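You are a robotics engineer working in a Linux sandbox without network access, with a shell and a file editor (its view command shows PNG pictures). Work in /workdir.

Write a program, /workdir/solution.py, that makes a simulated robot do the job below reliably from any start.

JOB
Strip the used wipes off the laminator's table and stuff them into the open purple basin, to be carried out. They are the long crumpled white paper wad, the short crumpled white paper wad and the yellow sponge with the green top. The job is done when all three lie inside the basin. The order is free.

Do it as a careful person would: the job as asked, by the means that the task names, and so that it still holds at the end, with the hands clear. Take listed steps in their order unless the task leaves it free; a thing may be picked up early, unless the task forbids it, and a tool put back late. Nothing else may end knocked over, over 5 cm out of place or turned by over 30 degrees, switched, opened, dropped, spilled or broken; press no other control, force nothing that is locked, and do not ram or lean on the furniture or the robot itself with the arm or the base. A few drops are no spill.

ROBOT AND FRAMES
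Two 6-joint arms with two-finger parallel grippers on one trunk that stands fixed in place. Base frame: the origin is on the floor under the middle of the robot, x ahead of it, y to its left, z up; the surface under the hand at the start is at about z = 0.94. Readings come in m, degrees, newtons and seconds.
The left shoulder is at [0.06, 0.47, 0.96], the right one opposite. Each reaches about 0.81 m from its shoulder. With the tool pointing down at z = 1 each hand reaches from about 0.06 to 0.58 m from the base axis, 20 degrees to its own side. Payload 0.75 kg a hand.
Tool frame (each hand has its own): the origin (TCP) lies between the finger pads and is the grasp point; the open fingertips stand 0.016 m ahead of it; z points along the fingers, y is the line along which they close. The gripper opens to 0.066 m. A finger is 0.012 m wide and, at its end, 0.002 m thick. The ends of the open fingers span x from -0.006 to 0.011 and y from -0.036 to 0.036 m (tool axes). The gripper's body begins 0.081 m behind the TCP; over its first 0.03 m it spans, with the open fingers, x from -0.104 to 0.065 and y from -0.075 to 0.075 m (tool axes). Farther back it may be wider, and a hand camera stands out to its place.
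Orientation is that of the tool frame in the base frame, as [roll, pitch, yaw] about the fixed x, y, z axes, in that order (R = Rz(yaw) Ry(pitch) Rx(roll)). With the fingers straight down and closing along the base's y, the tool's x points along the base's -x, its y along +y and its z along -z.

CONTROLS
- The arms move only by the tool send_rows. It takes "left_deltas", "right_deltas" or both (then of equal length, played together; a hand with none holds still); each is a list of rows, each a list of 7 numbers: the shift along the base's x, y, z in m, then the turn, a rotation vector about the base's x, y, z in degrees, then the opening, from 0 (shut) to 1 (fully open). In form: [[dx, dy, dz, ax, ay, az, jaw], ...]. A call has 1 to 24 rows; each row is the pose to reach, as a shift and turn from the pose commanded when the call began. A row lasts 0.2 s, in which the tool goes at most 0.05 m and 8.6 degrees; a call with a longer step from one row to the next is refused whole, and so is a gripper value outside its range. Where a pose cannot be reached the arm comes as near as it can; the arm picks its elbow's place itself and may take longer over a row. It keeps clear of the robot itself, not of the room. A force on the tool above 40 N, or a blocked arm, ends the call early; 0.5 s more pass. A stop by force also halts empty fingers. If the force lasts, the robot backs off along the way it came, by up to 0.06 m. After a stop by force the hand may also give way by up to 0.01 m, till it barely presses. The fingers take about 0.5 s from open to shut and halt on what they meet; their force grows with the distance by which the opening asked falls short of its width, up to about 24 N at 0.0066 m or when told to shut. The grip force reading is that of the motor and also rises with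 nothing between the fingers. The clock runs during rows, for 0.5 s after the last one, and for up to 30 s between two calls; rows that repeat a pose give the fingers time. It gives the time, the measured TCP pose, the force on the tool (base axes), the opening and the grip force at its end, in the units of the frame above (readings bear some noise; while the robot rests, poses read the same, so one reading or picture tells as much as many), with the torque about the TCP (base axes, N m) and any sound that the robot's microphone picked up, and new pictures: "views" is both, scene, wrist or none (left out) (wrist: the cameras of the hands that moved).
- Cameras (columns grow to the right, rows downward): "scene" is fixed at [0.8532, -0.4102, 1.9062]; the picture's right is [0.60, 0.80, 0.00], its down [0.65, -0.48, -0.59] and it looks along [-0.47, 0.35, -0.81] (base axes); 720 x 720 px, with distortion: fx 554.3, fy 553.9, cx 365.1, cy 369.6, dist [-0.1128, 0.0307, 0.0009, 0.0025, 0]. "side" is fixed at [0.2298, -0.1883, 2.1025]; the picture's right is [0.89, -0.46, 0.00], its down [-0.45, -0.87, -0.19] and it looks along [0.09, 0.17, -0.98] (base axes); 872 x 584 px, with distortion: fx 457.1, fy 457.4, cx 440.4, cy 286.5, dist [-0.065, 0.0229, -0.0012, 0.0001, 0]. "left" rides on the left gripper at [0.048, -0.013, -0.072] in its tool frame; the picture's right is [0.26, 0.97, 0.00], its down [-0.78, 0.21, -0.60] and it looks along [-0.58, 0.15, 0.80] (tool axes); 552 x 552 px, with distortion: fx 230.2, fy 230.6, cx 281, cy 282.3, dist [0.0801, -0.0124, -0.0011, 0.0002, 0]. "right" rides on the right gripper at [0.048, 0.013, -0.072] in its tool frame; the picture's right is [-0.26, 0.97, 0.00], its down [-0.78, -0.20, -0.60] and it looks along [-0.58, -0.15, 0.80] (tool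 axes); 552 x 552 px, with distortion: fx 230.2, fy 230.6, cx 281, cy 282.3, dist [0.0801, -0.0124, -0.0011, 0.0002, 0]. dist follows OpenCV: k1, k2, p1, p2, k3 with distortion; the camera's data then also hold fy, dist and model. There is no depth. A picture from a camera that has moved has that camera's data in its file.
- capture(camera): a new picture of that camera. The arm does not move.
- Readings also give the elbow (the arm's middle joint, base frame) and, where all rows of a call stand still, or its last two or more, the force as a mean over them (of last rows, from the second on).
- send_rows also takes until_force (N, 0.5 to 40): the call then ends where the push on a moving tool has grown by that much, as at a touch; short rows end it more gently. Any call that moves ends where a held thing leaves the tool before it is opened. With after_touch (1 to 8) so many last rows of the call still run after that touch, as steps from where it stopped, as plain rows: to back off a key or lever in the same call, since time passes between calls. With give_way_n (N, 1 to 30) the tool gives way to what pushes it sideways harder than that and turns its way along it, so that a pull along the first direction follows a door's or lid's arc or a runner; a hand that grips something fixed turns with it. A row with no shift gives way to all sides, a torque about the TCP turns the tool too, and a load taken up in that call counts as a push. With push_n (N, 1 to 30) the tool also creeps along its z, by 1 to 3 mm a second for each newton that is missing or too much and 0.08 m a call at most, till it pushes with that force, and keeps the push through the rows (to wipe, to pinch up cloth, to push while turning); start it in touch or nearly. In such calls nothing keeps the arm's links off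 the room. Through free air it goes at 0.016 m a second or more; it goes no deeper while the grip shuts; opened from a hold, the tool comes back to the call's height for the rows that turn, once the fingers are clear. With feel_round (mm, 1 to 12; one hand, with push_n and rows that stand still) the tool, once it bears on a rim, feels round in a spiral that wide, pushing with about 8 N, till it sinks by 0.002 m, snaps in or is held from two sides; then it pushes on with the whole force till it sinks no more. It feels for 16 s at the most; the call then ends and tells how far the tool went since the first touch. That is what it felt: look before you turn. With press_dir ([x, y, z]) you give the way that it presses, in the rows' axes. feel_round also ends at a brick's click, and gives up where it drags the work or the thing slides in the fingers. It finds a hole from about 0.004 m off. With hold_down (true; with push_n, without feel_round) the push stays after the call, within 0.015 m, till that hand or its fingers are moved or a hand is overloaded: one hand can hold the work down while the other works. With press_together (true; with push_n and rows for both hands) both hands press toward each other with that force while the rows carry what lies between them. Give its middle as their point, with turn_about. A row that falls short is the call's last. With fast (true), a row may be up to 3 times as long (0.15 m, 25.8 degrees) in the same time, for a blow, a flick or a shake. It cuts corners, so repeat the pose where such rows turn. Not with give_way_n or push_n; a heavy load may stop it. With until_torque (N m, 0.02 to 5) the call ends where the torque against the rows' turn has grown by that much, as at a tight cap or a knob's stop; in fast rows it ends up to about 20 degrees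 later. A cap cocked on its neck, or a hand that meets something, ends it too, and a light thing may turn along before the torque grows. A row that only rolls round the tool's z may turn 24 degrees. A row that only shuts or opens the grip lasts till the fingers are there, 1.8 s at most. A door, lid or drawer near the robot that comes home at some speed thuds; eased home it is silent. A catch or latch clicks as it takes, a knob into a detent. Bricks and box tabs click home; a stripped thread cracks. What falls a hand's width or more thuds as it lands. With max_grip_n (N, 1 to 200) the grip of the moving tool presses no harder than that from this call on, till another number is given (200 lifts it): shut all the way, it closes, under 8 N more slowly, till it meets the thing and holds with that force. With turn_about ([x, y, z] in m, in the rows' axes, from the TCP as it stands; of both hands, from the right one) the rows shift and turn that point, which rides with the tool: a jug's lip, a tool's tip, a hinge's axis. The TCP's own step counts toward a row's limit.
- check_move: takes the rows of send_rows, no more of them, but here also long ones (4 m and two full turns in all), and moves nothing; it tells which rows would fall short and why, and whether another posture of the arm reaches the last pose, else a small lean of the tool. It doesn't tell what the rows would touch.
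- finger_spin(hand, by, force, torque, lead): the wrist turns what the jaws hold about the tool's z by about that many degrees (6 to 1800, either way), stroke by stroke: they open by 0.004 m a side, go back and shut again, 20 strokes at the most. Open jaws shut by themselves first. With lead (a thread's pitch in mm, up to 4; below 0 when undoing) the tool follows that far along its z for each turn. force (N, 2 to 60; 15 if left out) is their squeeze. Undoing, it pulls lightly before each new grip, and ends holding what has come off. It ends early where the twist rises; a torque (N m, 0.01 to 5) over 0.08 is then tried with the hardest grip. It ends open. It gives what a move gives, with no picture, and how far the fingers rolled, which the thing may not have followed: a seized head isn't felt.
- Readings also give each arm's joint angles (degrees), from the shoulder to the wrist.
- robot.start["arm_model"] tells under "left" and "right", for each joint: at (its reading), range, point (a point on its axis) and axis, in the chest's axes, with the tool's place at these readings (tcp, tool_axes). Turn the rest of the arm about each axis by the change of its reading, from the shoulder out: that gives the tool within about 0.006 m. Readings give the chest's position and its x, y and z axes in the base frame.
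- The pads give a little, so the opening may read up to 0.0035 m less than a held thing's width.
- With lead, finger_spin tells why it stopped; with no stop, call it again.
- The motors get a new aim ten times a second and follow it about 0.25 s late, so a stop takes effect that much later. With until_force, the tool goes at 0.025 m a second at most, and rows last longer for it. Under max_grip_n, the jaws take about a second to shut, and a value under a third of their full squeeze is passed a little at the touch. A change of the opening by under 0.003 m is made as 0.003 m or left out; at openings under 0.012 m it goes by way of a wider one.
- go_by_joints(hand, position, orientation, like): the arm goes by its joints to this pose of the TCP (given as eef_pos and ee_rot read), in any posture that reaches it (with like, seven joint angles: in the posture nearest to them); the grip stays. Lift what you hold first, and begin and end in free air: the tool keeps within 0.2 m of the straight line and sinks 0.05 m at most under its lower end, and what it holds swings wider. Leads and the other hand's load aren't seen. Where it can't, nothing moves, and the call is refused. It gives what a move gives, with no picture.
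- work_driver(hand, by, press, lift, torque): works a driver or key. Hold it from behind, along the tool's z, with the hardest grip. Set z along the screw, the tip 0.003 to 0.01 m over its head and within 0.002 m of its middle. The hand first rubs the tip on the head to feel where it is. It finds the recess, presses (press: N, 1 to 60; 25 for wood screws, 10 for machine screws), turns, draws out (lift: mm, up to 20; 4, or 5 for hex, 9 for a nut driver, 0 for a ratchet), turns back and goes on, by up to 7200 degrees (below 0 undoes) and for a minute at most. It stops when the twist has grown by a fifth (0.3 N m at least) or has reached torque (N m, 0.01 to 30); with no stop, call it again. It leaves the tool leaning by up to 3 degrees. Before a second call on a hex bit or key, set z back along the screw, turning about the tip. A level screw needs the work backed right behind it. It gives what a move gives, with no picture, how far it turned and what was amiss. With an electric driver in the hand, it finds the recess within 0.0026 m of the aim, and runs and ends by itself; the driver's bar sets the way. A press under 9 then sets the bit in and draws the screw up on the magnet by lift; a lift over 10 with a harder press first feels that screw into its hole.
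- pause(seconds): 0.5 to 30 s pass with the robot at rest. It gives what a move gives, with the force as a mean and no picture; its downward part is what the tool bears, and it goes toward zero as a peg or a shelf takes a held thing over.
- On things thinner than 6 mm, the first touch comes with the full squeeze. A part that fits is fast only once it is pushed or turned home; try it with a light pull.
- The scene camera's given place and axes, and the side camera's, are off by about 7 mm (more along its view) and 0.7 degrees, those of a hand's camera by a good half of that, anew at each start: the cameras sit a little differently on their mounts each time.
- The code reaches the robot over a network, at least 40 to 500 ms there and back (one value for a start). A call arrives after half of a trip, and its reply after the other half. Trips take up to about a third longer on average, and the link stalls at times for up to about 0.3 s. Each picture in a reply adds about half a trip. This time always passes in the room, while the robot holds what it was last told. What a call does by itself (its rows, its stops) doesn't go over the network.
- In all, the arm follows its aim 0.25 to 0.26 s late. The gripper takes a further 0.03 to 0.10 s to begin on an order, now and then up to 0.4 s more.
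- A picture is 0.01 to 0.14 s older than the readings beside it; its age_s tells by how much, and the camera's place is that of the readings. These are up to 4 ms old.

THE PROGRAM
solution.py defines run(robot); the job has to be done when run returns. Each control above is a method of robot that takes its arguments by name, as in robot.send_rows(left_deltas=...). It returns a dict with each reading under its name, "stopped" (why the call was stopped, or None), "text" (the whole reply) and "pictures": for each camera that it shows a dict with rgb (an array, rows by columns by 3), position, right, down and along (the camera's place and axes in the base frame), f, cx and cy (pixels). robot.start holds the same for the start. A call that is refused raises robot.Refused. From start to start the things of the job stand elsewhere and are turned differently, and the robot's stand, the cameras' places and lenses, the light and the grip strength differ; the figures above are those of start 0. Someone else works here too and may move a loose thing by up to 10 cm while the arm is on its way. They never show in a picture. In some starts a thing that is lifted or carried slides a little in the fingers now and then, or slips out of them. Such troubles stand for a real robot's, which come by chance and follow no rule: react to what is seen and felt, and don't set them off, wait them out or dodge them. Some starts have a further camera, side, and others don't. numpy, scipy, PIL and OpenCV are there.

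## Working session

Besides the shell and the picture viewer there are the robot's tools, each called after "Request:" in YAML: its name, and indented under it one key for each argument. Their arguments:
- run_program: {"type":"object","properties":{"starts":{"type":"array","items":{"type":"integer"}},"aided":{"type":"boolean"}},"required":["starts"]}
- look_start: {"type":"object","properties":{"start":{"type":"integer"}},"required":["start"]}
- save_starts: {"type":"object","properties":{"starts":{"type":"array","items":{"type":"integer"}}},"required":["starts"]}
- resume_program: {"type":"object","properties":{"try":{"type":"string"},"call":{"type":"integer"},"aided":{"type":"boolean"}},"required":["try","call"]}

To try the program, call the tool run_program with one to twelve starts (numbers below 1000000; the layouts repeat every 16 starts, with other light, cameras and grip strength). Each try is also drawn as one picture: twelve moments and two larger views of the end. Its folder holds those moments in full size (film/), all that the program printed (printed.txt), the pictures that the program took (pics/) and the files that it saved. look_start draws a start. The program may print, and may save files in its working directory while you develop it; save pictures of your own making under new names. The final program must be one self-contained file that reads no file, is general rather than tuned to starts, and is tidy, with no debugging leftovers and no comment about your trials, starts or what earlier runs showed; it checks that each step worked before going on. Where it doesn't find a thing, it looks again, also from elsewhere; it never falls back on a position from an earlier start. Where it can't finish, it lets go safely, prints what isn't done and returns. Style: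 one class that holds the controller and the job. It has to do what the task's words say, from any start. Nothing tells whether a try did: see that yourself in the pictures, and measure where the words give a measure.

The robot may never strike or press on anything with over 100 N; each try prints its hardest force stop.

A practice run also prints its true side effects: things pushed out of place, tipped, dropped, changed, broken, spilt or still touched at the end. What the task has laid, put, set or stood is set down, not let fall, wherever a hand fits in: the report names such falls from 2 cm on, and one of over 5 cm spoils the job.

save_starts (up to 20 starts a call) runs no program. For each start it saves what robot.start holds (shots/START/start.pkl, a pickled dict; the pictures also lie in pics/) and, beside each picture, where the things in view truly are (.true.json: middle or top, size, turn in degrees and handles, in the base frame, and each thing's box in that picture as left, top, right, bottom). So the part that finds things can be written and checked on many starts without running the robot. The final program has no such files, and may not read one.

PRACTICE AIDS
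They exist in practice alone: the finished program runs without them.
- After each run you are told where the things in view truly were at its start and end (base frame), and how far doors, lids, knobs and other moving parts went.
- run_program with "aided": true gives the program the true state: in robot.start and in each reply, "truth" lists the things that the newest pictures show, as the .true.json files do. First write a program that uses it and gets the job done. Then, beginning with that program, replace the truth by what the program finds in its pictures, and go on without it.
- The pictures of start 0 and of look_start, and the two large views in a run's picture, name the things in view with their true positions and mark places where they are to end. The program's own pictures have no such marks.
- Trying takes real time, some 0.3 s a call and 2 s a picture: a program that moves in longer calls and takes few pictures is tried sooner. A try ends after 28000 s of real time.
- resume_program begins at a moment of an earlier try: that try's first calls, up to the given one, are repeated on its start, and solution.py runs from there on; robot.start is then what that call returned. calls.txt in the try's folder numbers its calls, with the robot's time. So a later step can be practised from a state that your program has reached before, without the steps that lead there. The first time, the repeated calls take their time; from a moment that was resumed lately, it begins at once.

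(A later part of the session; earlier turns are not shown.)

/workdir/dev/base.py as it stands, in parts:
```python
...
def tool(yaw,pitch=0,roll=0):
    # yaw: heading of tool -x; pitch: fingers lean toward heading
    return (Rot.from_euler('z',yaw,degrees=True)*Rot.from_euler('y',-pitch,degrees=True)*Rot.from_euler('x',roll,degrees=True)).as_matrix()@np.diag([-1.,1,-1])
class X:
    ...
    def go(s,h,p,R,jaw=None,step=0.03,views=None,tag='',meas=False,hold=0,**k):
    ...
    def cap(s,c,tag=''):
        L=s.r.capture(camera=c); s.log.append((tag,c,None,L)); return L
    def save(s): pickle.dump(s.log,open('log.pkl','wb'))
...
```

```bash
cd /workdir; ls runs/004_start0 runs/004_start0/pics | head -70 | tr '\n' ' '; cut -c1-220 runs/004_start0/printed.txt | grep -v joint | sed 's/right //' | head -120
```

```text
runs/004_start0: calls.txt film film.png log.pkl pics printed.txt solution.py  runs/004_start0/pics: 000_left.json 000_left.png 000_right.json 000_right.png 000_scene.json 000_scene.png 000_side.json 000_side.png 001_right.json 001_right.png 002_right.json 002_right.png 003_right.json 003_right.png 005_right.json 005_right.png 056_right.json 056_right.png 058_right.json 058_right.png 060_right.json 060_right.png 063_right.json 063_right.png 063_scene.json 063_scene.png 064_right.json 064_right.png 064_scene.json 064_scene.png 065_right.json 065_right.png 065_scene.json 065_scene.png /workdir/runs/004_start0 <class 'list'> [{'name': 'crumpled paper wad', 'centre': [0.311, 0.269, 0.961], 'size': [0.125, 0.065, 0.042], 'yaw': -84.0, 'tilt': 0, 'foot_top_z': [0.94, 0.982]}, {'name': 'purple plastic basi
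hov t 2.9 p [ 0.432  -0.4171  1.1038] off mm [-4.  -0.1 -2.2] rot [ 0.6  0.8 -0.7] F [-14.1, -2.6, -7.3] o 0.0659 0.0 None
clock: 2.9
left_eef_pos: [0.3003, 0.4699, 1.1581]
left_ee_rot: [179.9, -0.4, -179.9]
left_wrist_force: [-0.3, 0.3, -0.4]
left_torque: [-0.12, 0.1, -0.05]
left_opening: 0.0659
left_grip_force: 0.2
left_elbow: [0.017, 0.4699, 1.2629]
right_eef_pos: [0.432, -0.4171, 1.1038]
right_ee_rot: [179.1, 0.5, -95.7]
right_wrist_force: [-14.1, -2.6, -7.3]
right_torque: [-0.01, 0.41, 0.01]
right_opening: 0.0659
right_grip_force: 0.0
right_elbow: [0.1419, -0.4592, 1.2549]
chest position: [-0.0001, 0.0001, 0.96]
chest axes: [[1.0, 0.0, 0.0], [0.0, 1.0, 0.0], [0.0, 0.0, 1.0]]
down t 4.0 p [ 0.4358 -0.4168  1.0571] off mm [-0.2  0.2  1.1] rot [ 0.6  0.8 -0.3] F [6.2, 1.5, 7.0] o 0.0659 0.1 None
down t 5.1 p [ 0.4364 -0.4164  1.0209] off mm [0.4 0.6 4.9] rot [ 0.6  0.2 -0.2] F [1.7, -0.3, 6.7] o 0.0659 0.1 None
down t 6.0 p [ 0.4357 -0.4161  1.0048] off mm [-0.3  0.9  3.8] rot [ 0.6  0.2 -0.2] F [2.0, -0.2, 7.2] o 0.0659 0.2 None
up t 7.0 p [ 0.434  -0.4165  1.01  ] off mm [-2.   0.5 -6. ] rot [ 0.5  1.2 -0.2] F [-10.4, -1.3, -7.5] o 0.0659 0.1 None
step0 1 t 7.9 p [ 0.4346 -0.4164  1.0123] off mm [-2.4  0.6 -3.7] rot [ 0.5  1.  -0.2] F [-12.7, -0.7, -6.5] o 0.0659 0.1 None
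step0 1 t 8.8 p [ 0.4347 -0.4165  1.0124] off mm [-3.3  0.5 -3.6] rot [ 0.5  1.  -0.2] F [-7.1, -0.2, -2.4] o 0.0659 0.0 None
step0 1 t 9.6 p [ 0.4359 -0.4163  1.0132] off mm [-3.1  0.7 -2.8] rot [ 0.6  0.8 -0.1] F [-14.4, -0.3, -5.9] o 0.0659 0.1 None
step0 1 t 10.5 p [ 0.4365 -0.4162  1.014 ] off mm [-3.5  0.8 -2. ] rot [ 0.6  0.7 -0.1] F [-14.7, -0.6, -6.0] o 0.0659 0.0 None
step0 2 t 11.3 p [ 0.4382 -0.4161  1.0137] off mm [-3.8  0.9 -2.3] rot [ 0.6  0.8 -0.1] F [-14.7, -0.5, -6.7] o 0.0659 0.0 None
step0 2 t 12.2 p [ 0.4412 -0.4156  1.0136] off mm [-2.8  1.4 -2.4] rot [ 0.6  0.7 -0.1] F [-15.1, -1.6, -7.2] o 0.0659 0.0 None
step0 2 t 13.0 p [ 0.4427 -0.4157  1.0137] off mm [-3.3  1.3 -2.3] rot [ 0.6  0.7 -0.1] F [-14.9, -1.2, -7.3] o 0.0659 0.0 None
step0 -1 t 13.8 p [ 0.4424 -0.4158  1.0139] off mm [-2.6  1.2 -2.1] rot [ 0.6  0.8 -0.1] F [-14.1, -2.1, -6.1] o 0.0659 0.1 None
step0 -1 t 14.7 p [ 0.4425 -0.4159  1.014 ] off mm [-1.5  1.1 -2. ] rot [ 0.6  0.8 -0.1] F [-3.3, 0.3, -1.4] o 0.0659 0.2 None
step0 -1 t 15.5 p [ 0.4425 -0.416   1.0139] off mm [-0.5  1.  -2.1] rot [ 0.6  0.8 -0.1] F [0.0, 1.1, 1.5] o 0.0659 0.1 None
step0 -1 t 16.4 p [ 0.4423 -0.4161  1.0136] off mm [ 0.3  0.9 -2.4] rot [ 0.6  0.9 -0.1] F [7.2, 2.0, 5.5] o 0.0659 0.0 None
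step0 -2 t 17.2 p [ 0.4409 -0.4163  1.0117] off mm [ 0.9  0.7 -4.3] rot [ 0.5  1.2 -0.1] F [10.2, 1.3, 5.2] o 0.0659 0.0 None
step0 -2 t 18.1 p [ 0.4382 -0.4168  1.0075] off mm [ 0.2  0.2 -8.5] rot [ 0.5  1.8 -0.1] F [14.9, 1.6, 4.5] o 0.0659 0.0 None
step0 -2 t 18.9 p [ 0.4369 -0.417   1.0063] off mm [ 0.9  0.  -9.7] rot [ 0.4  1.9 -0.1] F [16.4, 1.8, 4.3] o 0.0659 0.0 None
step1 1 t 19.7 p [ 0.4367 -0.4159  1.0064] off mm [ 0.7  0.1 -9.6] rot [ 0.4  1.9 -0.1] F [16.2, 0.7, 4.1] o 0.0659 0.0 None
step1 1 t 20.6 p [ 0.4366 -0.4159  1.0064] off mm [ 0.6 -0.9 -9.6] rot [ 0.4  2.  -0.1] F [15.9, 1.8, 4.1] o 0.0659 0.1 None
step1 1 t 21.4 p [ 0.4362 -0.415   1.0062] off mm [ 0.2 -1.  -9.8] rot [ 0.4  2.  -0.1] F [12.2, 0.1, -0.3] o 0.0659 0.1 None
step1 1 t 22.3 p [ 0.4361 -0.4147  1.0063] off mm [ 0.1 -1.7 -9.7] rot [ 0.4  1.9 -0.1] F [9.8, 0.4, -0.8] o 0.0659 0.1 None
step1 2 t 23.1 p [ 0.436  -0.4132  1.0065] off mm [ 0.  -2.2 -9.5] rot [ 0.4  1.9 -0.1] F [8.4, 1.5, -1.7] o 0.0659 0.1 None
step1 2 t 23.9 p [ 0.4354 -0.4111  1.0064] off mm [-0.6 -2.1 -9.6] rot [ 0.4  1.9 -0.1] F [15.7, 0.9, 3.2] o 0.0659 0.0 None
step1 2 t 24.8 p [ 0.4348 -0.4083  1.0064] off mm [-1.2 -1.3 -9.6] rot [ 0.4  1.9 -0.1] F [2.4, 0.3, -2.7] o 0.0659 0.0 None
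step1 -1 t 25.6 p [ 0.4348 -0.4082  1.0066] off mm [-1.2 -0.2 -9.4] rot [ 0.4  1.9 -0.1] F [3.6, -0.6, -3.3] o 0.0659 0.0 None
step1 -1 t 26.5 p [ 0.4348 -0.4081  1.0067] off mm [-1.2  0.9 -9.3] rot [ 0.4  1.9 -0.1] F [3.4, 1.7, -3.4] o 0.0659 0.1 None
step1 -1 t 27.3 p [ 0.4349 -0.4085  1.0068] off mm [-1.1  1.5 -9.2] rot [ 0.4  1.8 -0.1] F [9.9, 2.1, 0.6] o 0.0659 0.1 None
step1 -1 t 28.2 p [ 0.4351 -0.4096  1.0068] off mm [-0.9  1.4 -9.2] rot [ 0.4  1.8 -0.1] F [13.9, 2.9, 2.2] o 0.0659 0.1 None
step1 -2 t 29.0 p [ 0.4353 -0.4114  1.0071] off mm [-0.7  1.6 -8.9] rot [ 0.4  1.8 -0.1] F [12.0, 2.4, 1.4] o 0.0659 0.0 None
step1 -2 t 29.9 p [ 0.4354 -0.4129  1.007 ] off mm [-0.6  2.1 -9. ] rot [ 0.4  1.9 -0.1] F [11.8, 2.4, 1.0] o 0.0659 0.0 None
step1 -2 t 30.7 p [ 0.4355 -0.4141  1.0072] off mm [-0.5  2.9 -8.8] rot [ 0.4  1.8 -0.1] F [10.3, 2.3, -1.1] o 0.0659 0.2 None
step2 1 t 31.6 p [ 0.4353 -0.4158  1.0072] off mm [-0.7  1.2 -9.8] rot [ 0.4  1.9 -0.1] F [7.7, 1.6, -4.1] o 0.0659 0.1 None
step2 1 t 32.4 p [ 0.4349 -0.4158  1.0073] off mm [ -1.1   1.2 -10.7] rot [ 0.4  2.1 -0.1] F [2.8, 0.7, -6.5] o 0.0659 0.1 None
step2 1 t 33.3 p [ 0.4349 -0.4158  1.0076] off mm [ -1.1   1.2 -11.4] rot [ 0.4  2.1 -0.1] F [1.4, 0.6, -6.8] o 0.0659 0.1 None
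step2 1 t 34.3 p [ 0.4341 -0.416   1.008 ] off mm [ -1.9   1.  -12. ] rot [ 0.3  2.3 -0.1] F [-1.0, 1.0, -7.7] o 0.0659 0.0 None
step2 2 t 35.2 p [ 0.4343 -0.4165  1.0092] off mm [ -1.7   0.5 -12.8] rot [ 0.3  2.3 -0.1] F [-1.5, 1.9, -8.6] o 0.0659 0.0 None
step2 2 t 36.0 p [ 0.4341 -0.4165  1.0107] off mm [ -1.9   0.5 -13.3] rot [ 0.3  2.3 -0.1] F [-1.8, 0.0, -9.6] o 0.0659 0.1 None
step2 2 t 36.9 p [ 0.4344 -0.4165  1.0122] off mm [ -1.6   0.5 -13.8] rot [ 0.3  2.3 -0.1] F [-0.9, -0.1, -9.0] o 0.0659 0.0 None
step2 -1 t 37.7 p [ 0.4345 -0.4165  1.0125] off mm [ -1.5   0.5 -12.5] rot [ 0.3  2.2 -0.1] F [1.1, 1.2, -6.2] o 0.0659 0.1 None
step2 -1 t 38.6 p [ 0.4347 -0.4164  1.0128] off mm [ -1.3   0.6 -11.2] rot [ 0.4  2.2 -0.1] F [6.7, 0.2, -2.9] o 0.0659 0.0 None
step2 -1 t 39.4 p [ 0.4347 -0.4164  1.013 ] off mm [ -1.3   0.6 -10. ] rot [ 0.4  2.2 -0.1] F [4.5, 0.8, -0.9] o 0.0659 0.1 None
step2 -1 t 40.2 p [ 0.4351 -0.4164  1.0131] off mm [-0.9  0.6 -8.9] rot [ 0.4  2.  -0.1] F [6.7, 0.7, -0.3] o 0.0659 0.1 None
step2 -2 t 41.1 p [ 0.4357 -0.4164  1.0122] off mm [-0.3  0.6 -7.8] rot [ 0.4  1.8 -0.1] F [14.6, 2.7, 4.7] o 0.0659 0.1 None
step2 -2 t 42.0 p [ 0.4356 -0.4163  1.0107] off mm [-0.4  0.7 -7.3] rot [ 0.4  1.7 -0.1] F [14.1, 2.9, 5.0] o 0.0659 0.1 None
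step2 -2 t 42.8 p [ 0.4351 -0.4165  1.009 ] off mm [-0.9  0.5 -7. ] rot [ 0.4  1.7 -0.1] F [14.3, 2.5, 4.6] o 0.0659 0.1 None
shut t 44.5 p [ 0.4346 -0.4166  1.008 ] off mm [-1.4  0.4 -8. ] rot [ 0.4  1.8 -0.1] F [4.1, 0.3, -2.8] o 0.0 16.8 None
open t 45.8 p [ 0.4352 -0.4166  1.0622] off mm [ -0.8   0.4 -13.8] rot [0.3 2.3 0. ] F [-2.0, 1.3, -7.7] o 0.0657 0.0 None
table t 48.6 p [ 0.3304 -0.4488  0.9972] off mm [ 0.4  1.2 -2.8] rot [-0.   0.6  0.8] F [12.4, 1.3, 3.7] o 0.0657 0.1 None
touch t 50.8 p [ 0.3264 -0.4497  0.9726] off mm [-3.6  0.3 42.6] rot [-0.1  0.3  0.1] F [-3.7, 0.2, -8.6] o 0.0657 0.0 stopped in row 7 (right hand): the force on the tool changed by as much as was asked; the comma
clock: 50.8
left_eef_pos: [0.3002, 0.4697, 1.1576]
left_ee_rot: [179.8, -0.4, -179.9]
left_wrist_force: [0.8, -0.3, 0.2]
left_torque: [-0.01, -0.03, -0.03]
left_opening: 0.0659
left_grip_force: 0.1
left_elbow: [0.017, 0.4699, 1.2629]
right_eef_pos: [0.3264, -0.4497, 0.9726]
right_ee_rot: [-179.9, -0.3, -179.9]
right_wrist_force: [-3.7, 0.2, -8.6]
right_torque: [0.01, -0.38, 0.01]
right_opening: 0.0657
right_grip_force: 0.0
right_elbow: [0.044, -0.471, 1.2651]
chest position: [-0.0001, 0.0001, 0.96]
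chest axes: [[1.0, 0.0, 0.0], [0.0, 1.0, 0.0], [0.0, 0.0, 1.0]]
stopped in row 7 (hand): the force on the tool changed by as much as was asked; the commanded pose now lies on the row's line, as far along as the tool got
zero t 51.8 p [ 0.3266 -0.4497  0.9728] off mm [0.2 0.  0.2] rot [-0.1  0.3  0.1] F [-0.7, -0.7, -6.5] o 0.0657 0.1 None
up t 53.6 p [ 0.3323 -0.4494  1.1531] off mm [2.3 0.6 3.1] rot [-0.1 -0.4 -0. ] F [-10.1, 0.9, -11.4] o 0.0657 0.1 None
basin t 56.8 p [ 0.4281 -0.1427  1.2031] off mm [ -1.9 -22.7   3.1] rot [ 0.1  0.5 -3.1] F [-6.1, -5.7, -3.0] o 0.0657 0.0 None
basin t 58.6 p [ 0.4585 -0.1011  1.0759] off mm [ -1.5 -21.1 -24.1] rot [-1.8  3.5 -2.8] F [16.4, 12.7, 7.1] o 0.0657 0.0 None
basin t 60.0 p [ 0.4581 -0.1012  1.008 ] off mm [ -1.9 -21.2 -12. ] rot [-0.9  2.5 -2.9] F [11.6, 10.1, 3.6] o 0.0657 0.0 None
basin t 62.1 p [ 0.4586 -0.0993  1.1952] off mm [ -1.4 -19.3  -4.8] rot [ 0.2  1.2 -2.7] F [-5.4, -4.3, -2.6] o 0.0657 0.0 None
{'stopped': None, 'text': 'hand would fall short: row 1 (row 1: the arm is stretched; short by 0.282 m and 0.0 degrees; no clear posture reaches the last pose from here)', 'right hand would fall short': 'row 1 (row
```

```bash
cd /workdir; python3 -c "
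import pickle,cv2,numpy as np
L=pickle.load(open('runs/004_start0/log.pkl','rb'))
for t,h,c,r in L:
    if t in('basin',): print([l for l in r['text'].split('\n') if not l.startswith(('left','chest','right_t','right_o','right_g','right_w'))])
ims=[r['pictures']['right']['rgb'][...,::-1] for t,h,c,r in L if 'right' in r['pictures']]
print(len(ims))
ims=[ims[i] for i in (0,1,2,3,4,6,7,8,9)]
cv2.imwrite('/tmp/a.png',np.vstack([np.hstack(ims[k:k+3]) for k in (0,3,6)]))
"; tail -8 runs/004_start0/calls.txt | cut -c1-250
```

```text
['clock: 56.8', 'right_eef_pos: [0.4281, -0.1427, 1.2031]', 'right_ee_rot: [179.5, 19.7, -138.3]', 'right_joint angles: [41.4, 31.9, 0.0, 14.2, 0.7, 114.2, -0.1]', 'right_elbow: [0.217, -0.3318, 1.183]', 'right hand out of reach, approached as far as the arm can: row 12 (row 12: the arm is stretched; short by 0.022 m and 3.0 degrees)', "right joints allow a turn about the tool's z of: [170.0, -170.0]"]
['clock: 58.6', 'right_eef_pos: [0.4585, -0.1011, 1.0759]', 'right_ee_rot: [178.8, 26.2, -138.4]', 'right_joint angles: [42.5, 19.6, 0.0, 64.3, 0.8, 70.0, 0.5]', 'right_elbow: [0.175, -0.3641, 1.2233]', "right joints allow a turn about the tool's z of: [170.0, -170.0]"]
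['clock: 60.0', 'right_eef_pos: [0.4581, -0.1012, 1.008]', 'right_ee_rot: [178.8, 27.5, -138.5]', 'right_joint angles: [42.5, 18.8, 0.0, 78.7, 0.8, 55.0, 0.5]', 'right_elbow: [0.1732, -0.3659, 1.225]', "right joints allow a turn about the tool's z of: [170.0, -170.0]"]
['clock: 62.1', 'right_eef_pos: [0.4586, -0.0993, 1.1952]', 'right_ee_rot: [178.9, 29.3, -138.2]', 'right_joint angles: [42.6, 35.1, 0.0, 13.5, 0.7, 102.1, 0.8]', 'right_elbow: [0.2231, -0.32, 1.171]', 'right hand out of reach, approached as far as the arm can: row 6 (row 6: the arm is stretched; short by 0.005 m and 0.0 degrees)', "right joints allow a turn about the tool's z of: [170.0, -170.0]"]
10
51 50.8 s send_rows
52 51.8 s send_rows
53 53.6 s send_rows
54 56.8 s send_rows
55 58.6 s send_rows
56 60.0 s send_rows
57 62.1 s send_rows
58 62.2 s check_move
```

View /tmp/a.png

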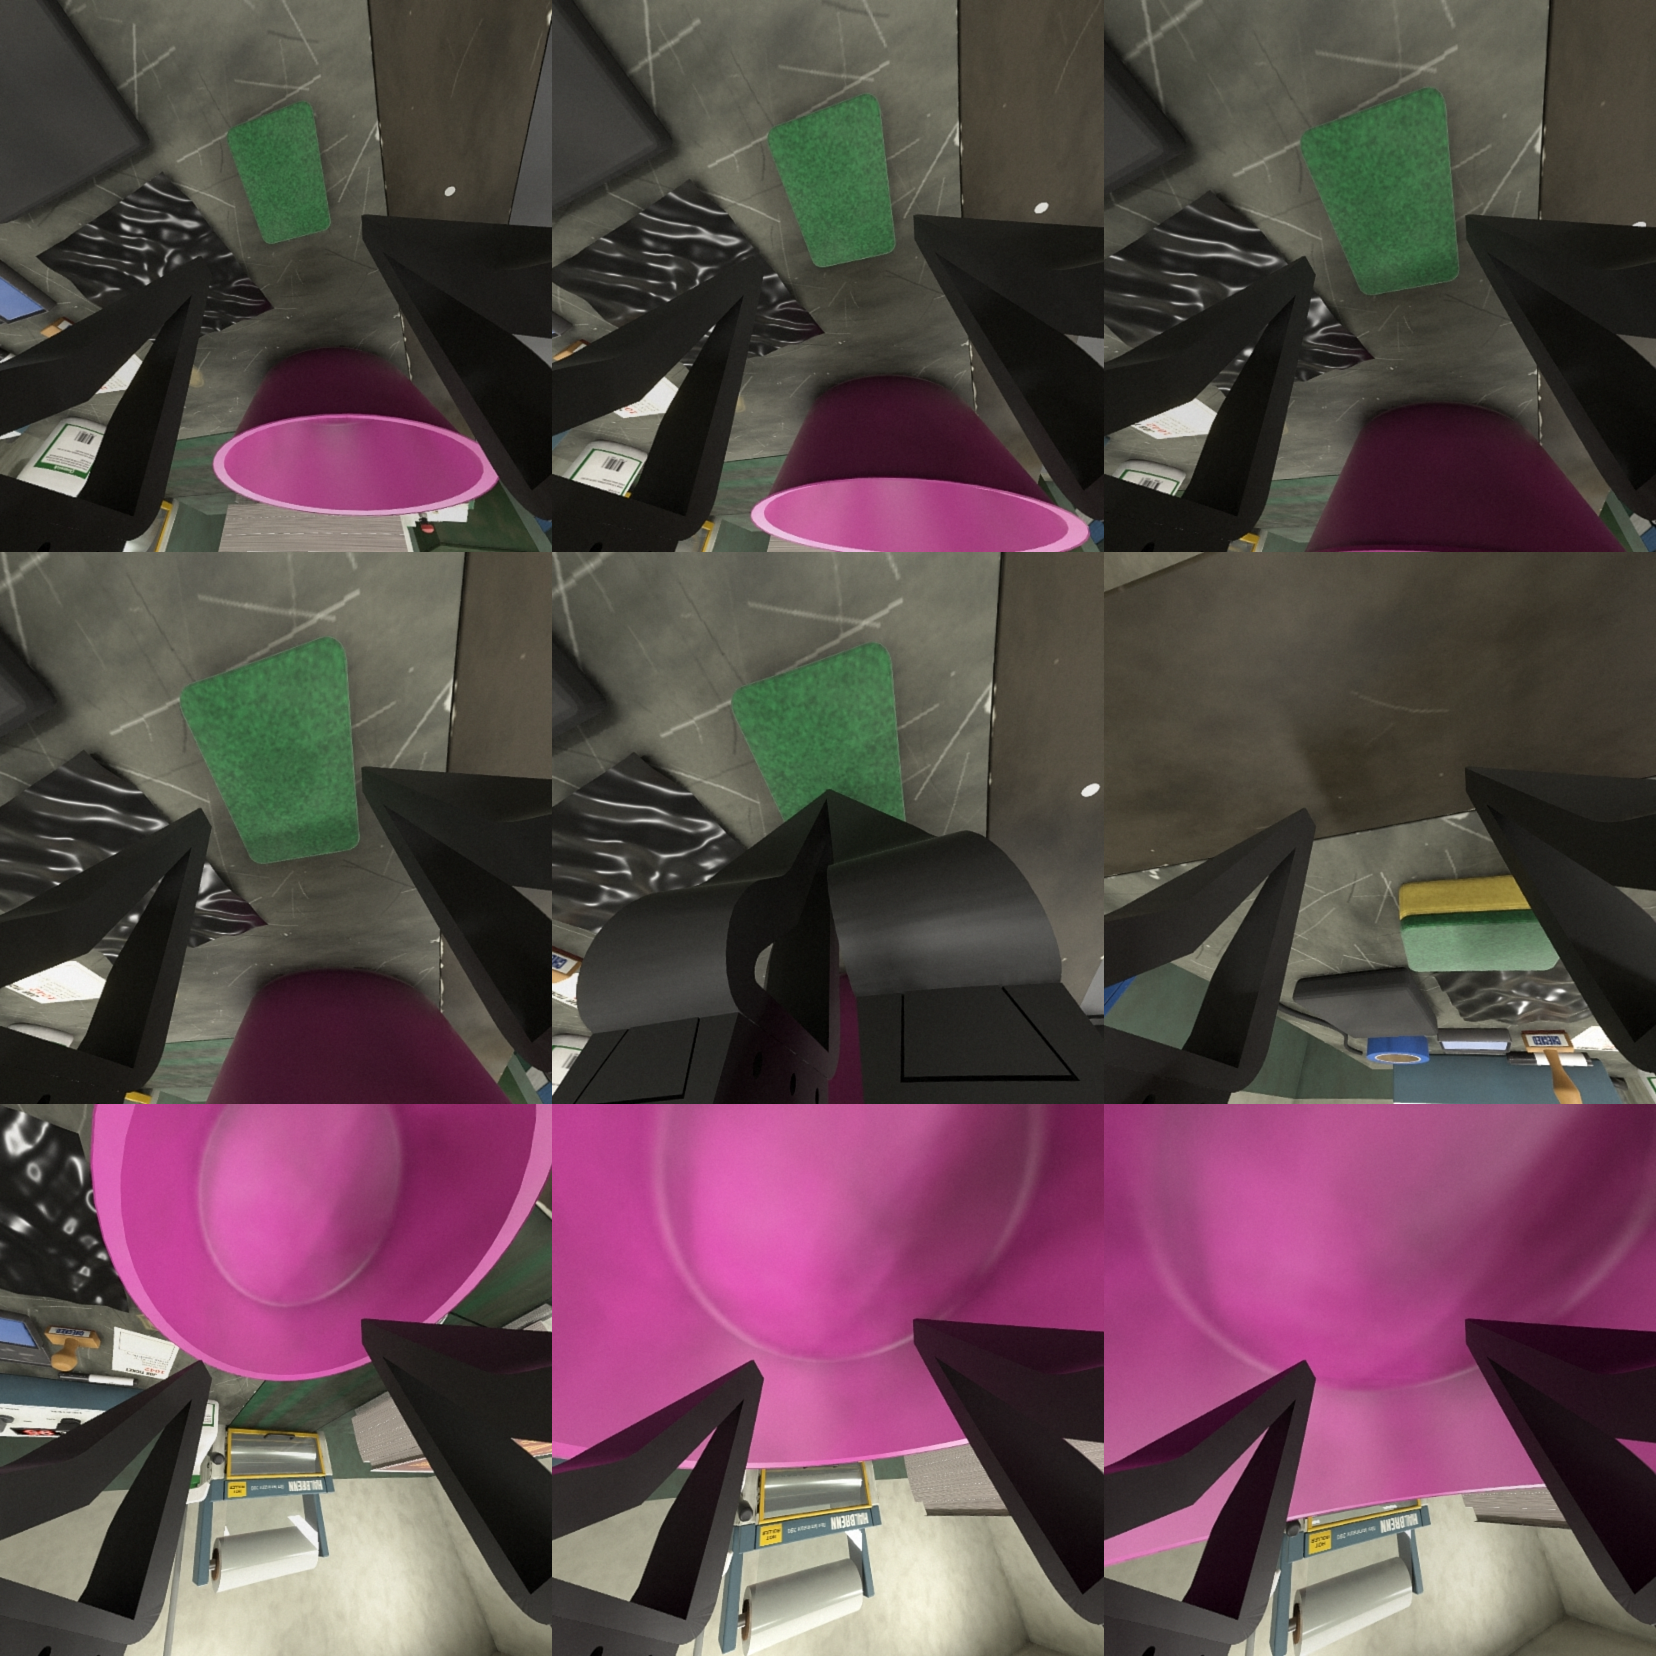

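```bash
cd /workdir; cat > dev/cam.py <<'E'
import numpy as np, cv2
from scipy.spatial.transform import Rotation as Rot
def Rof(rpy): return Rot.from_euler('xyz',rpy,degrees=True).as_matrix()
def KD(p): return np.array([[p['f'],0,p['cx']],[0,p['fy'],p['cy']],[0,0,1.]]),np.array(p['dist'],float)
def axes(p): return np.stack([p['right'],p['down'],p['along']],1)
def rays(p,uv):
    K,D=KD(p); n=cv2.undistortPointsIter(np.array(uv,float).reshape(-1,1,2),K,D,None,None,(3,30,1e-8)).reshape(-1,2)
    return np.c_[n,np.ones(len(n))]
def proj(p,X,C=None,A=None):
    K,D=KD(p); C=p['position'] if C is None else C; A=axes(p) if A is None else A
    x=(np.atleast_2d(X)-C)@A
    return cv2.projectPoints(x,np.zeros(3),np.zeros(3),K,D)[0].reshape(-1,2)
E
cat > /tmp/t.py <<'E'
import pickle,sys; sys.path.insert(0,'dev')
from cam import *
from scipy.optimize import least_squares
L=pickle.load(open('runs/004_start0/log.pkl','rb'))
np.set_printoptions(precision=4,suppress=True)
for t,h,c,r in [l for l in L if 'right' in l[3]['pictures']][:4]:
    p=r['pictures']['right']; im=p['rgb'].astype(float)
    g=(im[...,1]>1.3*im[...,0])&(im[...,1]>1.25*im[...,2])&(im[...,1]>40)
    n,lab,st,_=cv2.connectedComponentsWithStats(g.astype(np.uint8)); k=1+st[1:,4].argmax()
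    cs=max(cv2.findContours((lab==k).astype(np.uint8),0,1)[0],key=len)[:,0]
    d=rays(p,cs); A=axes(p); C=p['position']
    w=d@A.T; X=C+w*((0.972-C[2])/w[:,2])[:,None]
    print('naive rect',cv2.minAreaRect((X[:,:2]*1000).astype(np.float32)))
    yaw=np.radians(85.); Rz=np.array([[np.cos(yaw),-np.sin(yaw)],[np.sin(yaw),np.cos(yaw)]])
    def res(v):
        A2=Rot.from_rotvec(v[3:6]).as_matrix()@A; C2=C+v[:3]
        w=d@A2.T; X=C2+w*((0.972-C2[2])/w[:,2])[:,None]
        q=np.abs((X[:,:2]-[0.436,-0.417])@Rz)-[0.045,0.03]+v[6]
        return (np.linalg.norm(np.maximum(q,0),axis=1)+np.minimum(q.max(1),0)-v[6])*1000
    s=least_squares(res,[0,0,0,0,0,0,0.006],x_scale=0.01)
    v=s.x; Re=Rot.from_rotvec(v[3:6]).as_matrix()
    tcp=np.array(r['right_eef_pos']); 
    print(' cam err mm',v[:3]*1000,'rot',np.degrees(v[3:6]),'r',v[6],'rms',s.fun.std(),'tcp err',(C+v[:3]+Re@(tcp-C)-tcp)*1000)
    R=Rof(r['right_ee_rot']); print(' cam in tool',R.T@(C-tcp), (R.T@A).T.ravel())
    tips=np.array([[x,y,0.016] for y in(-.033,.033) for x in(-.006,.011)])
    print(proj(p,tcp+tips@R.T).round(1).tolist())
E
python3 /tmp/t.py
python3 -c "
import cv2,numpy as np
o=[]
for c in ('right','left'):
  row=[]
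  for i in (0,1,2,3,16,17):
    im=cv2.imread(f'shots/{i}/pics/000_{c}.png')[190:310,140:410]
    im=(255*(im/255.)**0.55).astype(np.uint8)
    row.append(cv2.resize(im,None,fx=2,fy=2,interpolation=cv2.INTER_CUBIC))
  o+= [np.hstack(row[:3]),np.hstack(row[3:])]
cv2.imwrite('/tmp/a.png',np.vstack(o))"
```

```text
naive rect ((428.6594543457031, -414.0982666015625), (95.90214538574219, 64.6446304321289), 85.63750457763672)
 cam err mm [ -2.2419  -3.9873 -13.0943] rot [ 1.2243 -2.8032 -0.7608] r 0.007254123351807363 rms 0.282595964814753 tcp err [  1.886   -2.7101 -11.1575]
 cam in tool [ 0.0485  0.0127 -0.0724] [-0.2553  0.9669  0.0014 -0.7774 -0.2042 -0.5949 -0.575  -0.153   0.8037]
[[217.1, 280.3], [200.3, 249.1], [359.9, 248.4], [357.6, 209.9]]
naive rect ((430.4749755859375, -415.30975341796875), (95.93023681640625, 64.2075424194336), 85.27265930175781)
 cam err mm [-1.7202 -0.9132 -9.7827] rot [ 0.8177 -2.7975 -0.3713] r 0.007327679134127111 rms 0.2323231682139366 tcp err [ 2.0582 -0.0161 -8.2212]
 cam in tool [ 0.0481  0.0127 -0.0721] [-0.2543  0.9671  0.0016 -0.777  -0.2033 -0.5958 -0.5759 -0.1528  0.8032]
[[216.6, 279.8], [199.7, 248.4], [360.1, 247.8], [357.9, 208.9]]
naive rect ((431.9299621582031, -415.8368835449219), (96.79106140136719, 64.1875228881836), 84.97728729248047)
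 cam err mm [-1.2529  1.5487 -7.7181] rot [ 0.2163 -2.8886  0.0127] r 0.007279458909637594 rms 0.20113220738318416 tcp err [ 2.3136  1.8207 -6.5911]
 cam in tool [ 0.0481  0.013  -0.0719] [-0.256   0.9667  0.0017 -0.7765 -0.2046 -0.596  -0.5758 -0.1539  0.803 ]
[[216.2, 280.2], [199.2, 248.8], [359.6, 248.0], [357.3, 209.2]]
naive rect ((432.489501953125, -415.9938659667969), (97.28318786621094, 64.52635955810547), 84.67086791992188)
 cam err mm [-1.0688  2.2939 -7.2627] rot [ 0.0133 -3.0159  0.1415] r 0.0072510178214694795 rms 0.19650668600005988 tcp err [ 2.5671  2.3579 -6.2399]
 cam in tool [ 0.0481  0.0134 -0.0722] [-0.2555  0.9667  0.0011 -0.7768 -0.2045 -0.5956 -0.5756 -0.1532  0.8032]
[[215.4, 280.1], [198.3, 248.9], [358.3, 248.1], [355.8, 209.5]]
```

View /tmp/a.png

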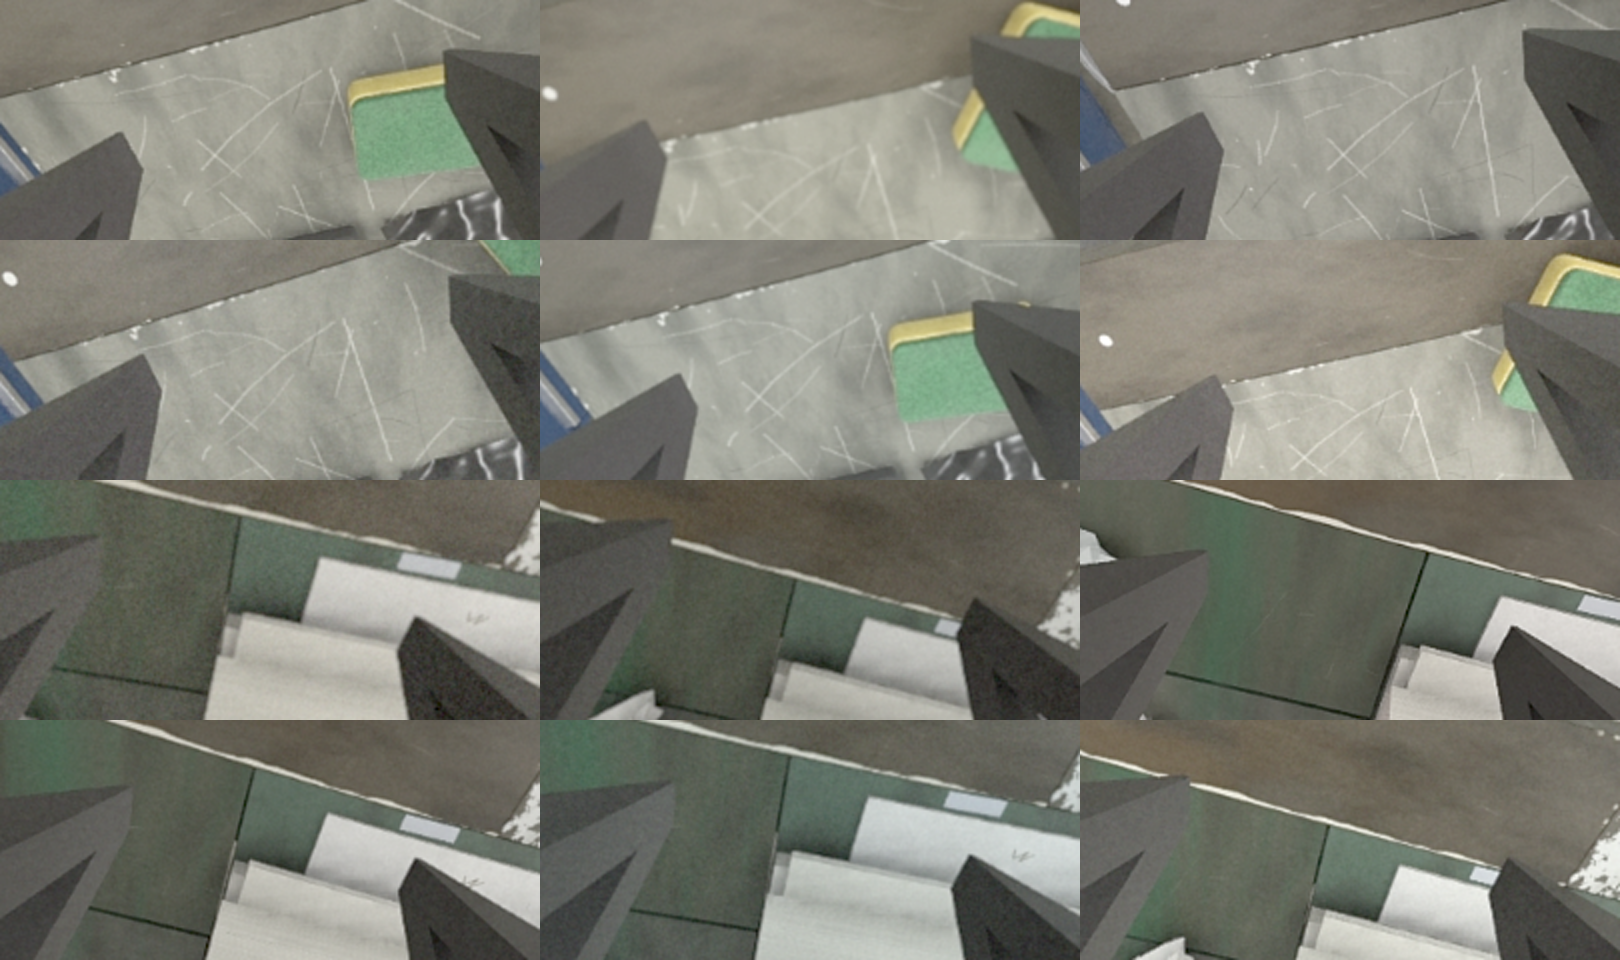

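```bash
cd /workdir; cat dev/base.py > solution.py; cat >> solution.py <<'E'
def run(robot):
    x=X(robot)
    def tr(tag):
        L=x.cap('side',tag)
        for t in L['truth']:
            if t['name'] in('crumpled paper wad','sponge','purple plastic basin'): print('    ',t['name'][:8],t['centre'],t.get('yaw'),t.get('tilt'),t.get('foot_top_z'),t.get('top_z'))
    def settle(h,p,R,**k):
        x.go(h,p,R,meas=True,tag='  a'); return x.go(h,p,R,meas=True,**k)
    h='left'
    x.go(h,[0.33,0.30,1.15],tool(-40),tag='via')
    x.go(h,[0.44,0.05,1.14],tool(-45,35),tag='calib',views='wrist')
    x.go(h,[0.33,0.28,1.15],tool(-60),tag='via')
    c=np.array([0.311,0.269,0.961]); R=tool(-84)
    for z in (0.13,0.08,0.05): settle(h,c+[0,0,z],R,views='wrist',tag='short')
    x.go(h,c+[0,0,0.008],R,meas=True,step=0.008,views='wrist',tag='short at'); tr('at')
    x.go(h,x.cmd[h][0],x.cmd[h][1],jaw=0,hold=3,tag='shut',views='wrist'); tr('shut')
    x.go(h,c+[0,0,0.18],R,meas=True,tag='lift'); tr('lift')
    x.go(h,[0.44,0.04,1.14],tool(-45,35),meas=True,tag='over',views='wrist')
    settle(h,[0.50,-0.0,1.06],tool(-45,35),tag='in',views='both'); tr('in')
    x.go(h,x.cmd[h][0],x.cmd[h][1],jaw=1,hold=3,tag='open'); tr('open')
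    x.go(h,[0.42,0.06,1.15],tool(-45,35),meas=True,tag='out',views='wrist')
    x.go(h,[0.45,0.28,1.15],tool(0,15),meas=True,tag='via',views='wrist')
    c=np.array([0.598,0.314,0.962]); R=tool(23,20); zt=R[:,2]
    for z in (0.12,0.08,0.05): settle(h,c-zt*z,R,views='wrist',tag='long')
    x.go(h,c+[0,0,0.01],R,meas=True,step=0.008,views='wrist',tag='long at'); tr('at')
    x.go(h,x.cmd[h][0],x.cmd[h][1],jaw=0,hold=3,tag='shut',views='wrist'); tr('shut')
    x.go(h,c+[-0.08,0,0.19],tool(10,25),meas=True,tag='lift'); tr('lift')
    x.go(h,[0.44,0.04,1.16],tool(-45,38),meas=True,tag='over',views='wrist')
    x.go(h,[0.46,-0.01,1.09],tool(-45,35),meas=True,tag='in',views='wrist')
    settle(h,[0.47,-0.045,1.03],tool(-45,35),tag='in',views='both'); tr('in')
    x.go(h,x.cmd[h][0],x.cmd[h][1],jaw=1,hold=3,tag='open'); tr('open')
    x.go(h,[0.42,0.06,1.15],tool(-45,35),meas=True,tag='out',views='wrist')
    x.go(h,[0.33,0.35,1.16],tool(-20),meas=True,tag='via')
    h='right'
    c=np.array([0.436,-0.417,0.956]); R=tool(85,15)
    c=c+[-0.003,0,0]
    for z in (0.10,0.05): settle(h,c+[0,0,z],R,views='wrist',tag='sponge')
    x.go(h,c+[0,0,0.012],R,meas=True,step=0.008,views='wrist',tag='sponge at'); tr('at')
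    x.go(h,x.cmd[h][0],x.cmd[h][1],jaw=0,hold=3,tag='shut',views='wrist'); tr('shut')
    x.go(h,c+[0,0,0.18],R,meas=True,tag='lift'); tr('lift')
    x.go(h,[0.45,-0.11,1.13],tool(45,35),meas=True,tag='over',views='wrist')
    settle(h,[0.47,-0.08,1.04],tool(45,30),tag='in',views='both'); tr('in')
    x.go(h,x.cmd[h][0],x.cmd[h][1],jaw=1,hold=3,tag='open'); tr('open')
    x.go(h,[0.42,-0.14,1.15],tool(45,30),meas=True,tag='out',views='both')
    x.save()
E
```

```text
(no output)
```

Request:
run_program:
  starts: [0]
  aided: true

```text
start 0: the program ran to its end; ended at 79 s after 61 calls; force stops 1, the hardest at 40 N; side effects: basin was pushed out of place; picture: runs/005_start0/film.png
truly, at the start (base frame, m): crumpled paper wad middle [0.311, 0.269, 0.961], turned -84.0 degrees; purple plastic basin middle [0.485, -0.053, 1.003], turned -90.0 degrees; crumpled paper wad middle [0.598, 0.314, 0.962], turned -157.0 degrees; sponge middle [0.436, -0.417, 0.956]; paper slip middle [0.359, 0.588, 0.94], its own corners [[0.354, 0.608, 0.94], [0.354, 0.568, 0.94], [0.365, 0.568, 0.94], [0.365, 0.608, 0.94]], 100% lying open; emergency stop middle [0.382, 0.749, 0.969], slid to 0.0 (shut 0.0, open 0.007); red stop button middle [0.443, 0.759, 0.955], slid to -0.0 (shut 0.0, open 0.005); black foam pad middle [0.625, -0.54, 0.951]; flattened black plastic bag middle [0.622, -0.35, 0.943], its own corners [[0.507, -0.267, 0.94], [0.537, -0.46, 0.948], [0.738, -0.433, 0.94], [0.708, -0.24, 0.948]], 97% lying open; speed knob middle [0.386, 0.816, 0.95], turned to 0.0 degrees (shut -135.0, open 135.0); printed sheet middle [0.678, 0.637, 1.161], its own corners [[0.425, 0.83, 1.162], [0.412, 0.461, 1.161], [0.931, 0.443, 1.161], [0.944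, 0.812, 1.162]], 100% lying open; printed sheet middle [0.676, 0.648, 1.162], its own corners [[0.421, 0.84, 1.163], [0.411, 0.47, 1.162], [0.931, 0.456, 1.162], [0.941, 0.826, 1.163]], 100% lying open; printed sheet middle [0.68, 0.64, 1.161], its own corners [[0.429, 0.837, 1.161], [0.412, 0.467, 1.16], [0.931, 0.444, 1.16], [0.948, 0.814, 1.161]], 100% lying open; printed sheet middle [0.677, 0.648, 1.161], its own corners [[0.421, 0.839, 1.161], [0.413, 0.469, 1.16], [0.933, 0.458, 1.16], [0.941, 0.828, 1.161]], 100% lying open; printed sheet middle [0.68, 0.642, 1.162], its own corners [[0.421, 0.829, 1.163], [0.419, 0.459, 1.162], [0.939, 0.456, 1.162], [0.941, 0.826, 1.163]], 100% lying open; stack of printed sheets middle [0.678, 0.648, 1.144], turned -91.0 degrees
truly, at the end (base frame, m): crumpled paper wad middle [0.501, 0.021, 0.965], turned -52.0 degrees; purple plastic basin middle [0.456, 0.008, 1.003], turned -96.0 degrees; crumpled paper wad middle [0.441, 0.001, 0.966], turned 127.0 degrees; sponge middle [0.463, -0.072, 0.986]; paper slip middle [0.359, 0.588, 0.94], its own corners [[0.354, 0.608, 0.94], [0.354, 0.568, 0.94], [0.365, 0.568, 0.94], [0.365, 0.608, 0.94]], 100% lying open; flattened black plastic bag middle [0.622, -0.35, 0.943], its own corners [[0.507, -0.267, 0.94], [0.537, -0.46, 0.948], [0.738, -0.433, 0.94], [0.708, -0.24, 0.948]], 97% lying open
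truly, parts that move: emergency stop slides from 0 (shut) to 7 (open) mm: 0 at the start, 0 to 0 on the way, 0 at the end; red stop button slides from 0 (shut) to 5 (open) mm: -0 at the start, -0 to -0 on the way, -0 at the end; speed knob turns from -135 (shut) to 135 (open) degrees: 0 at the start, 0 to 0 on the way, 0 at the end
t t 61.8 p [ 0.4372 -0.4182  1.011 ] off mm [ 1.5 -2.5  2.8] rot [ 0.5  0.3 -0.3] F [2.5, -1.4, 6.1] o 0.0659 0.0 None
sponge right t 62.6 p [ 0.4326 -0.4172  1.0041] off mm [ 1.1 -2.7  0.9] rot [ 0.3  0.2 -0. ] F [4.9, -0.2, 6.6] o 0.0659 0.2 None
sponge at right t 64.3 p [ 0.4333 -0.4154  0.9733] off mm [ 1.4 -1.1  6.2] rot [ 0.5 -0.3 -0.3] F [4.0, -1.5, 9.4] o 0.0659 0.1 None
     crumpled [0.5, 0.02, 0.965] -50.0 0 [0.944, 0.986] None
     purple p [0.456, 0.008, 1.003] -96.0 0 [0.94, 1.067] None
     crumpled [0.44, 0.0, 0.966] 126.0 0 [0.944, 0.989] None
     sponge [0.437, -0.417, 0.958] None None None 0.978
shut right t 67.0 p [ 0.433  -0.4144  0.9724] off mm [ 1.1 -0.1  5.3] rot [ 0.7 -0.4  0. ] F [9.5, -1.9, 12.9] o 0.0144 21.0 None
     crumpled [0.5, 0.02, 0.965] -50.0 0 [0.944, 0.986] None
     purple p [0.456, 0.008, 1.003] -96.0 0 [0.94, 1.067] None
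     crumpled [0.44, 0.0, 0.966] 126.0 0 [0.944, 0.989] None
     sponge [0.437, -0.416, 0.957] None None None 0.979
lift right t 69.1 p [ 0.4316 -0.4179  1.1249] off mm [-0.3 -1.  -5.8] rot [0.5 0.9 0. ] F [-11.1, 0.0, -10.6] o 0.0087 24.3 None
     crumpled [0.5, 0.02, 0.965] -50.0 0 [0.944, 0.986] None
     purple p [0.456, 0.008, 1.003] -96.0 0 [0.94, 1.067] None
     crumpled [0.44, 0.0, 0.966] 126.0 0 [0.944, 0.989] None
     sponge [0.437, -0.419, 1.101] None None None 1.128
over right t 72.3 p [ 0.4501 -0.1091  1.1286] off mm [-0.2 -0.1 -7.2] rot [-0.6  0.7  0.1] F [-12.9, -12.1, -7.9] o 0.0084 23.6 None
  a right t 73.9 p [ 0.4711 -0.0789  1.0449] off mm [ 0.9  1.  -2.3] rot [-0.2  0.2 -0. ] F [-2.4, -1.1, 4.0] o 0.0084 23.7 None
in right t 75.0 p [ 0.4702 -0.0798  1.0367] off mm [ 1.1  1.2 -5.6] rot [-0.1 -0.  -0.3] F [6.7, 5.0, 6.6] o 0.0084 23.6 None
     crumpled [0.5, 0.02, 0.965] -50.0 0 [0.944, 0.986] None
     purple p [0.456, 0.008, 1.003] -96.0 0 [0.94, 1.067] None
     crumpled [0.44, 0.0, 0.966] 126.0 0 [0.944, 0.989] None
     sponge [0.476, -0.069, 1.018] None None None 1.054
open right t 77.2 p [ 0.4694 -0.0791  1.0359] off mm [ 0.3  1.9 -6.4] rot [-0.1  0.2  0.1] F [-0.3, -0.2, 0.8] o 0.0657 0.1 None
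     crumpled [0.501, 0.021, 0.965] -52.0 0 [0.944, 0.986] None
     purple p [0.456, 0.008, 1.003] -96.0 0 [0.94, 1.067] None
     crumpled [0.441, 0.001, 0.966] 127.0 0 [0.944, 0.989] None
     sponge [0.463, -0.072, 0.986] None None None 1.024
out right t 79.1 p [ 0.4211 -0.1375  1.1353] off mm [  1.4   4.4 -21.1] rot [-1.   1.5  0.2] F [-1.2, 0.6, -9.6] o 0.0657 0.0 None
```

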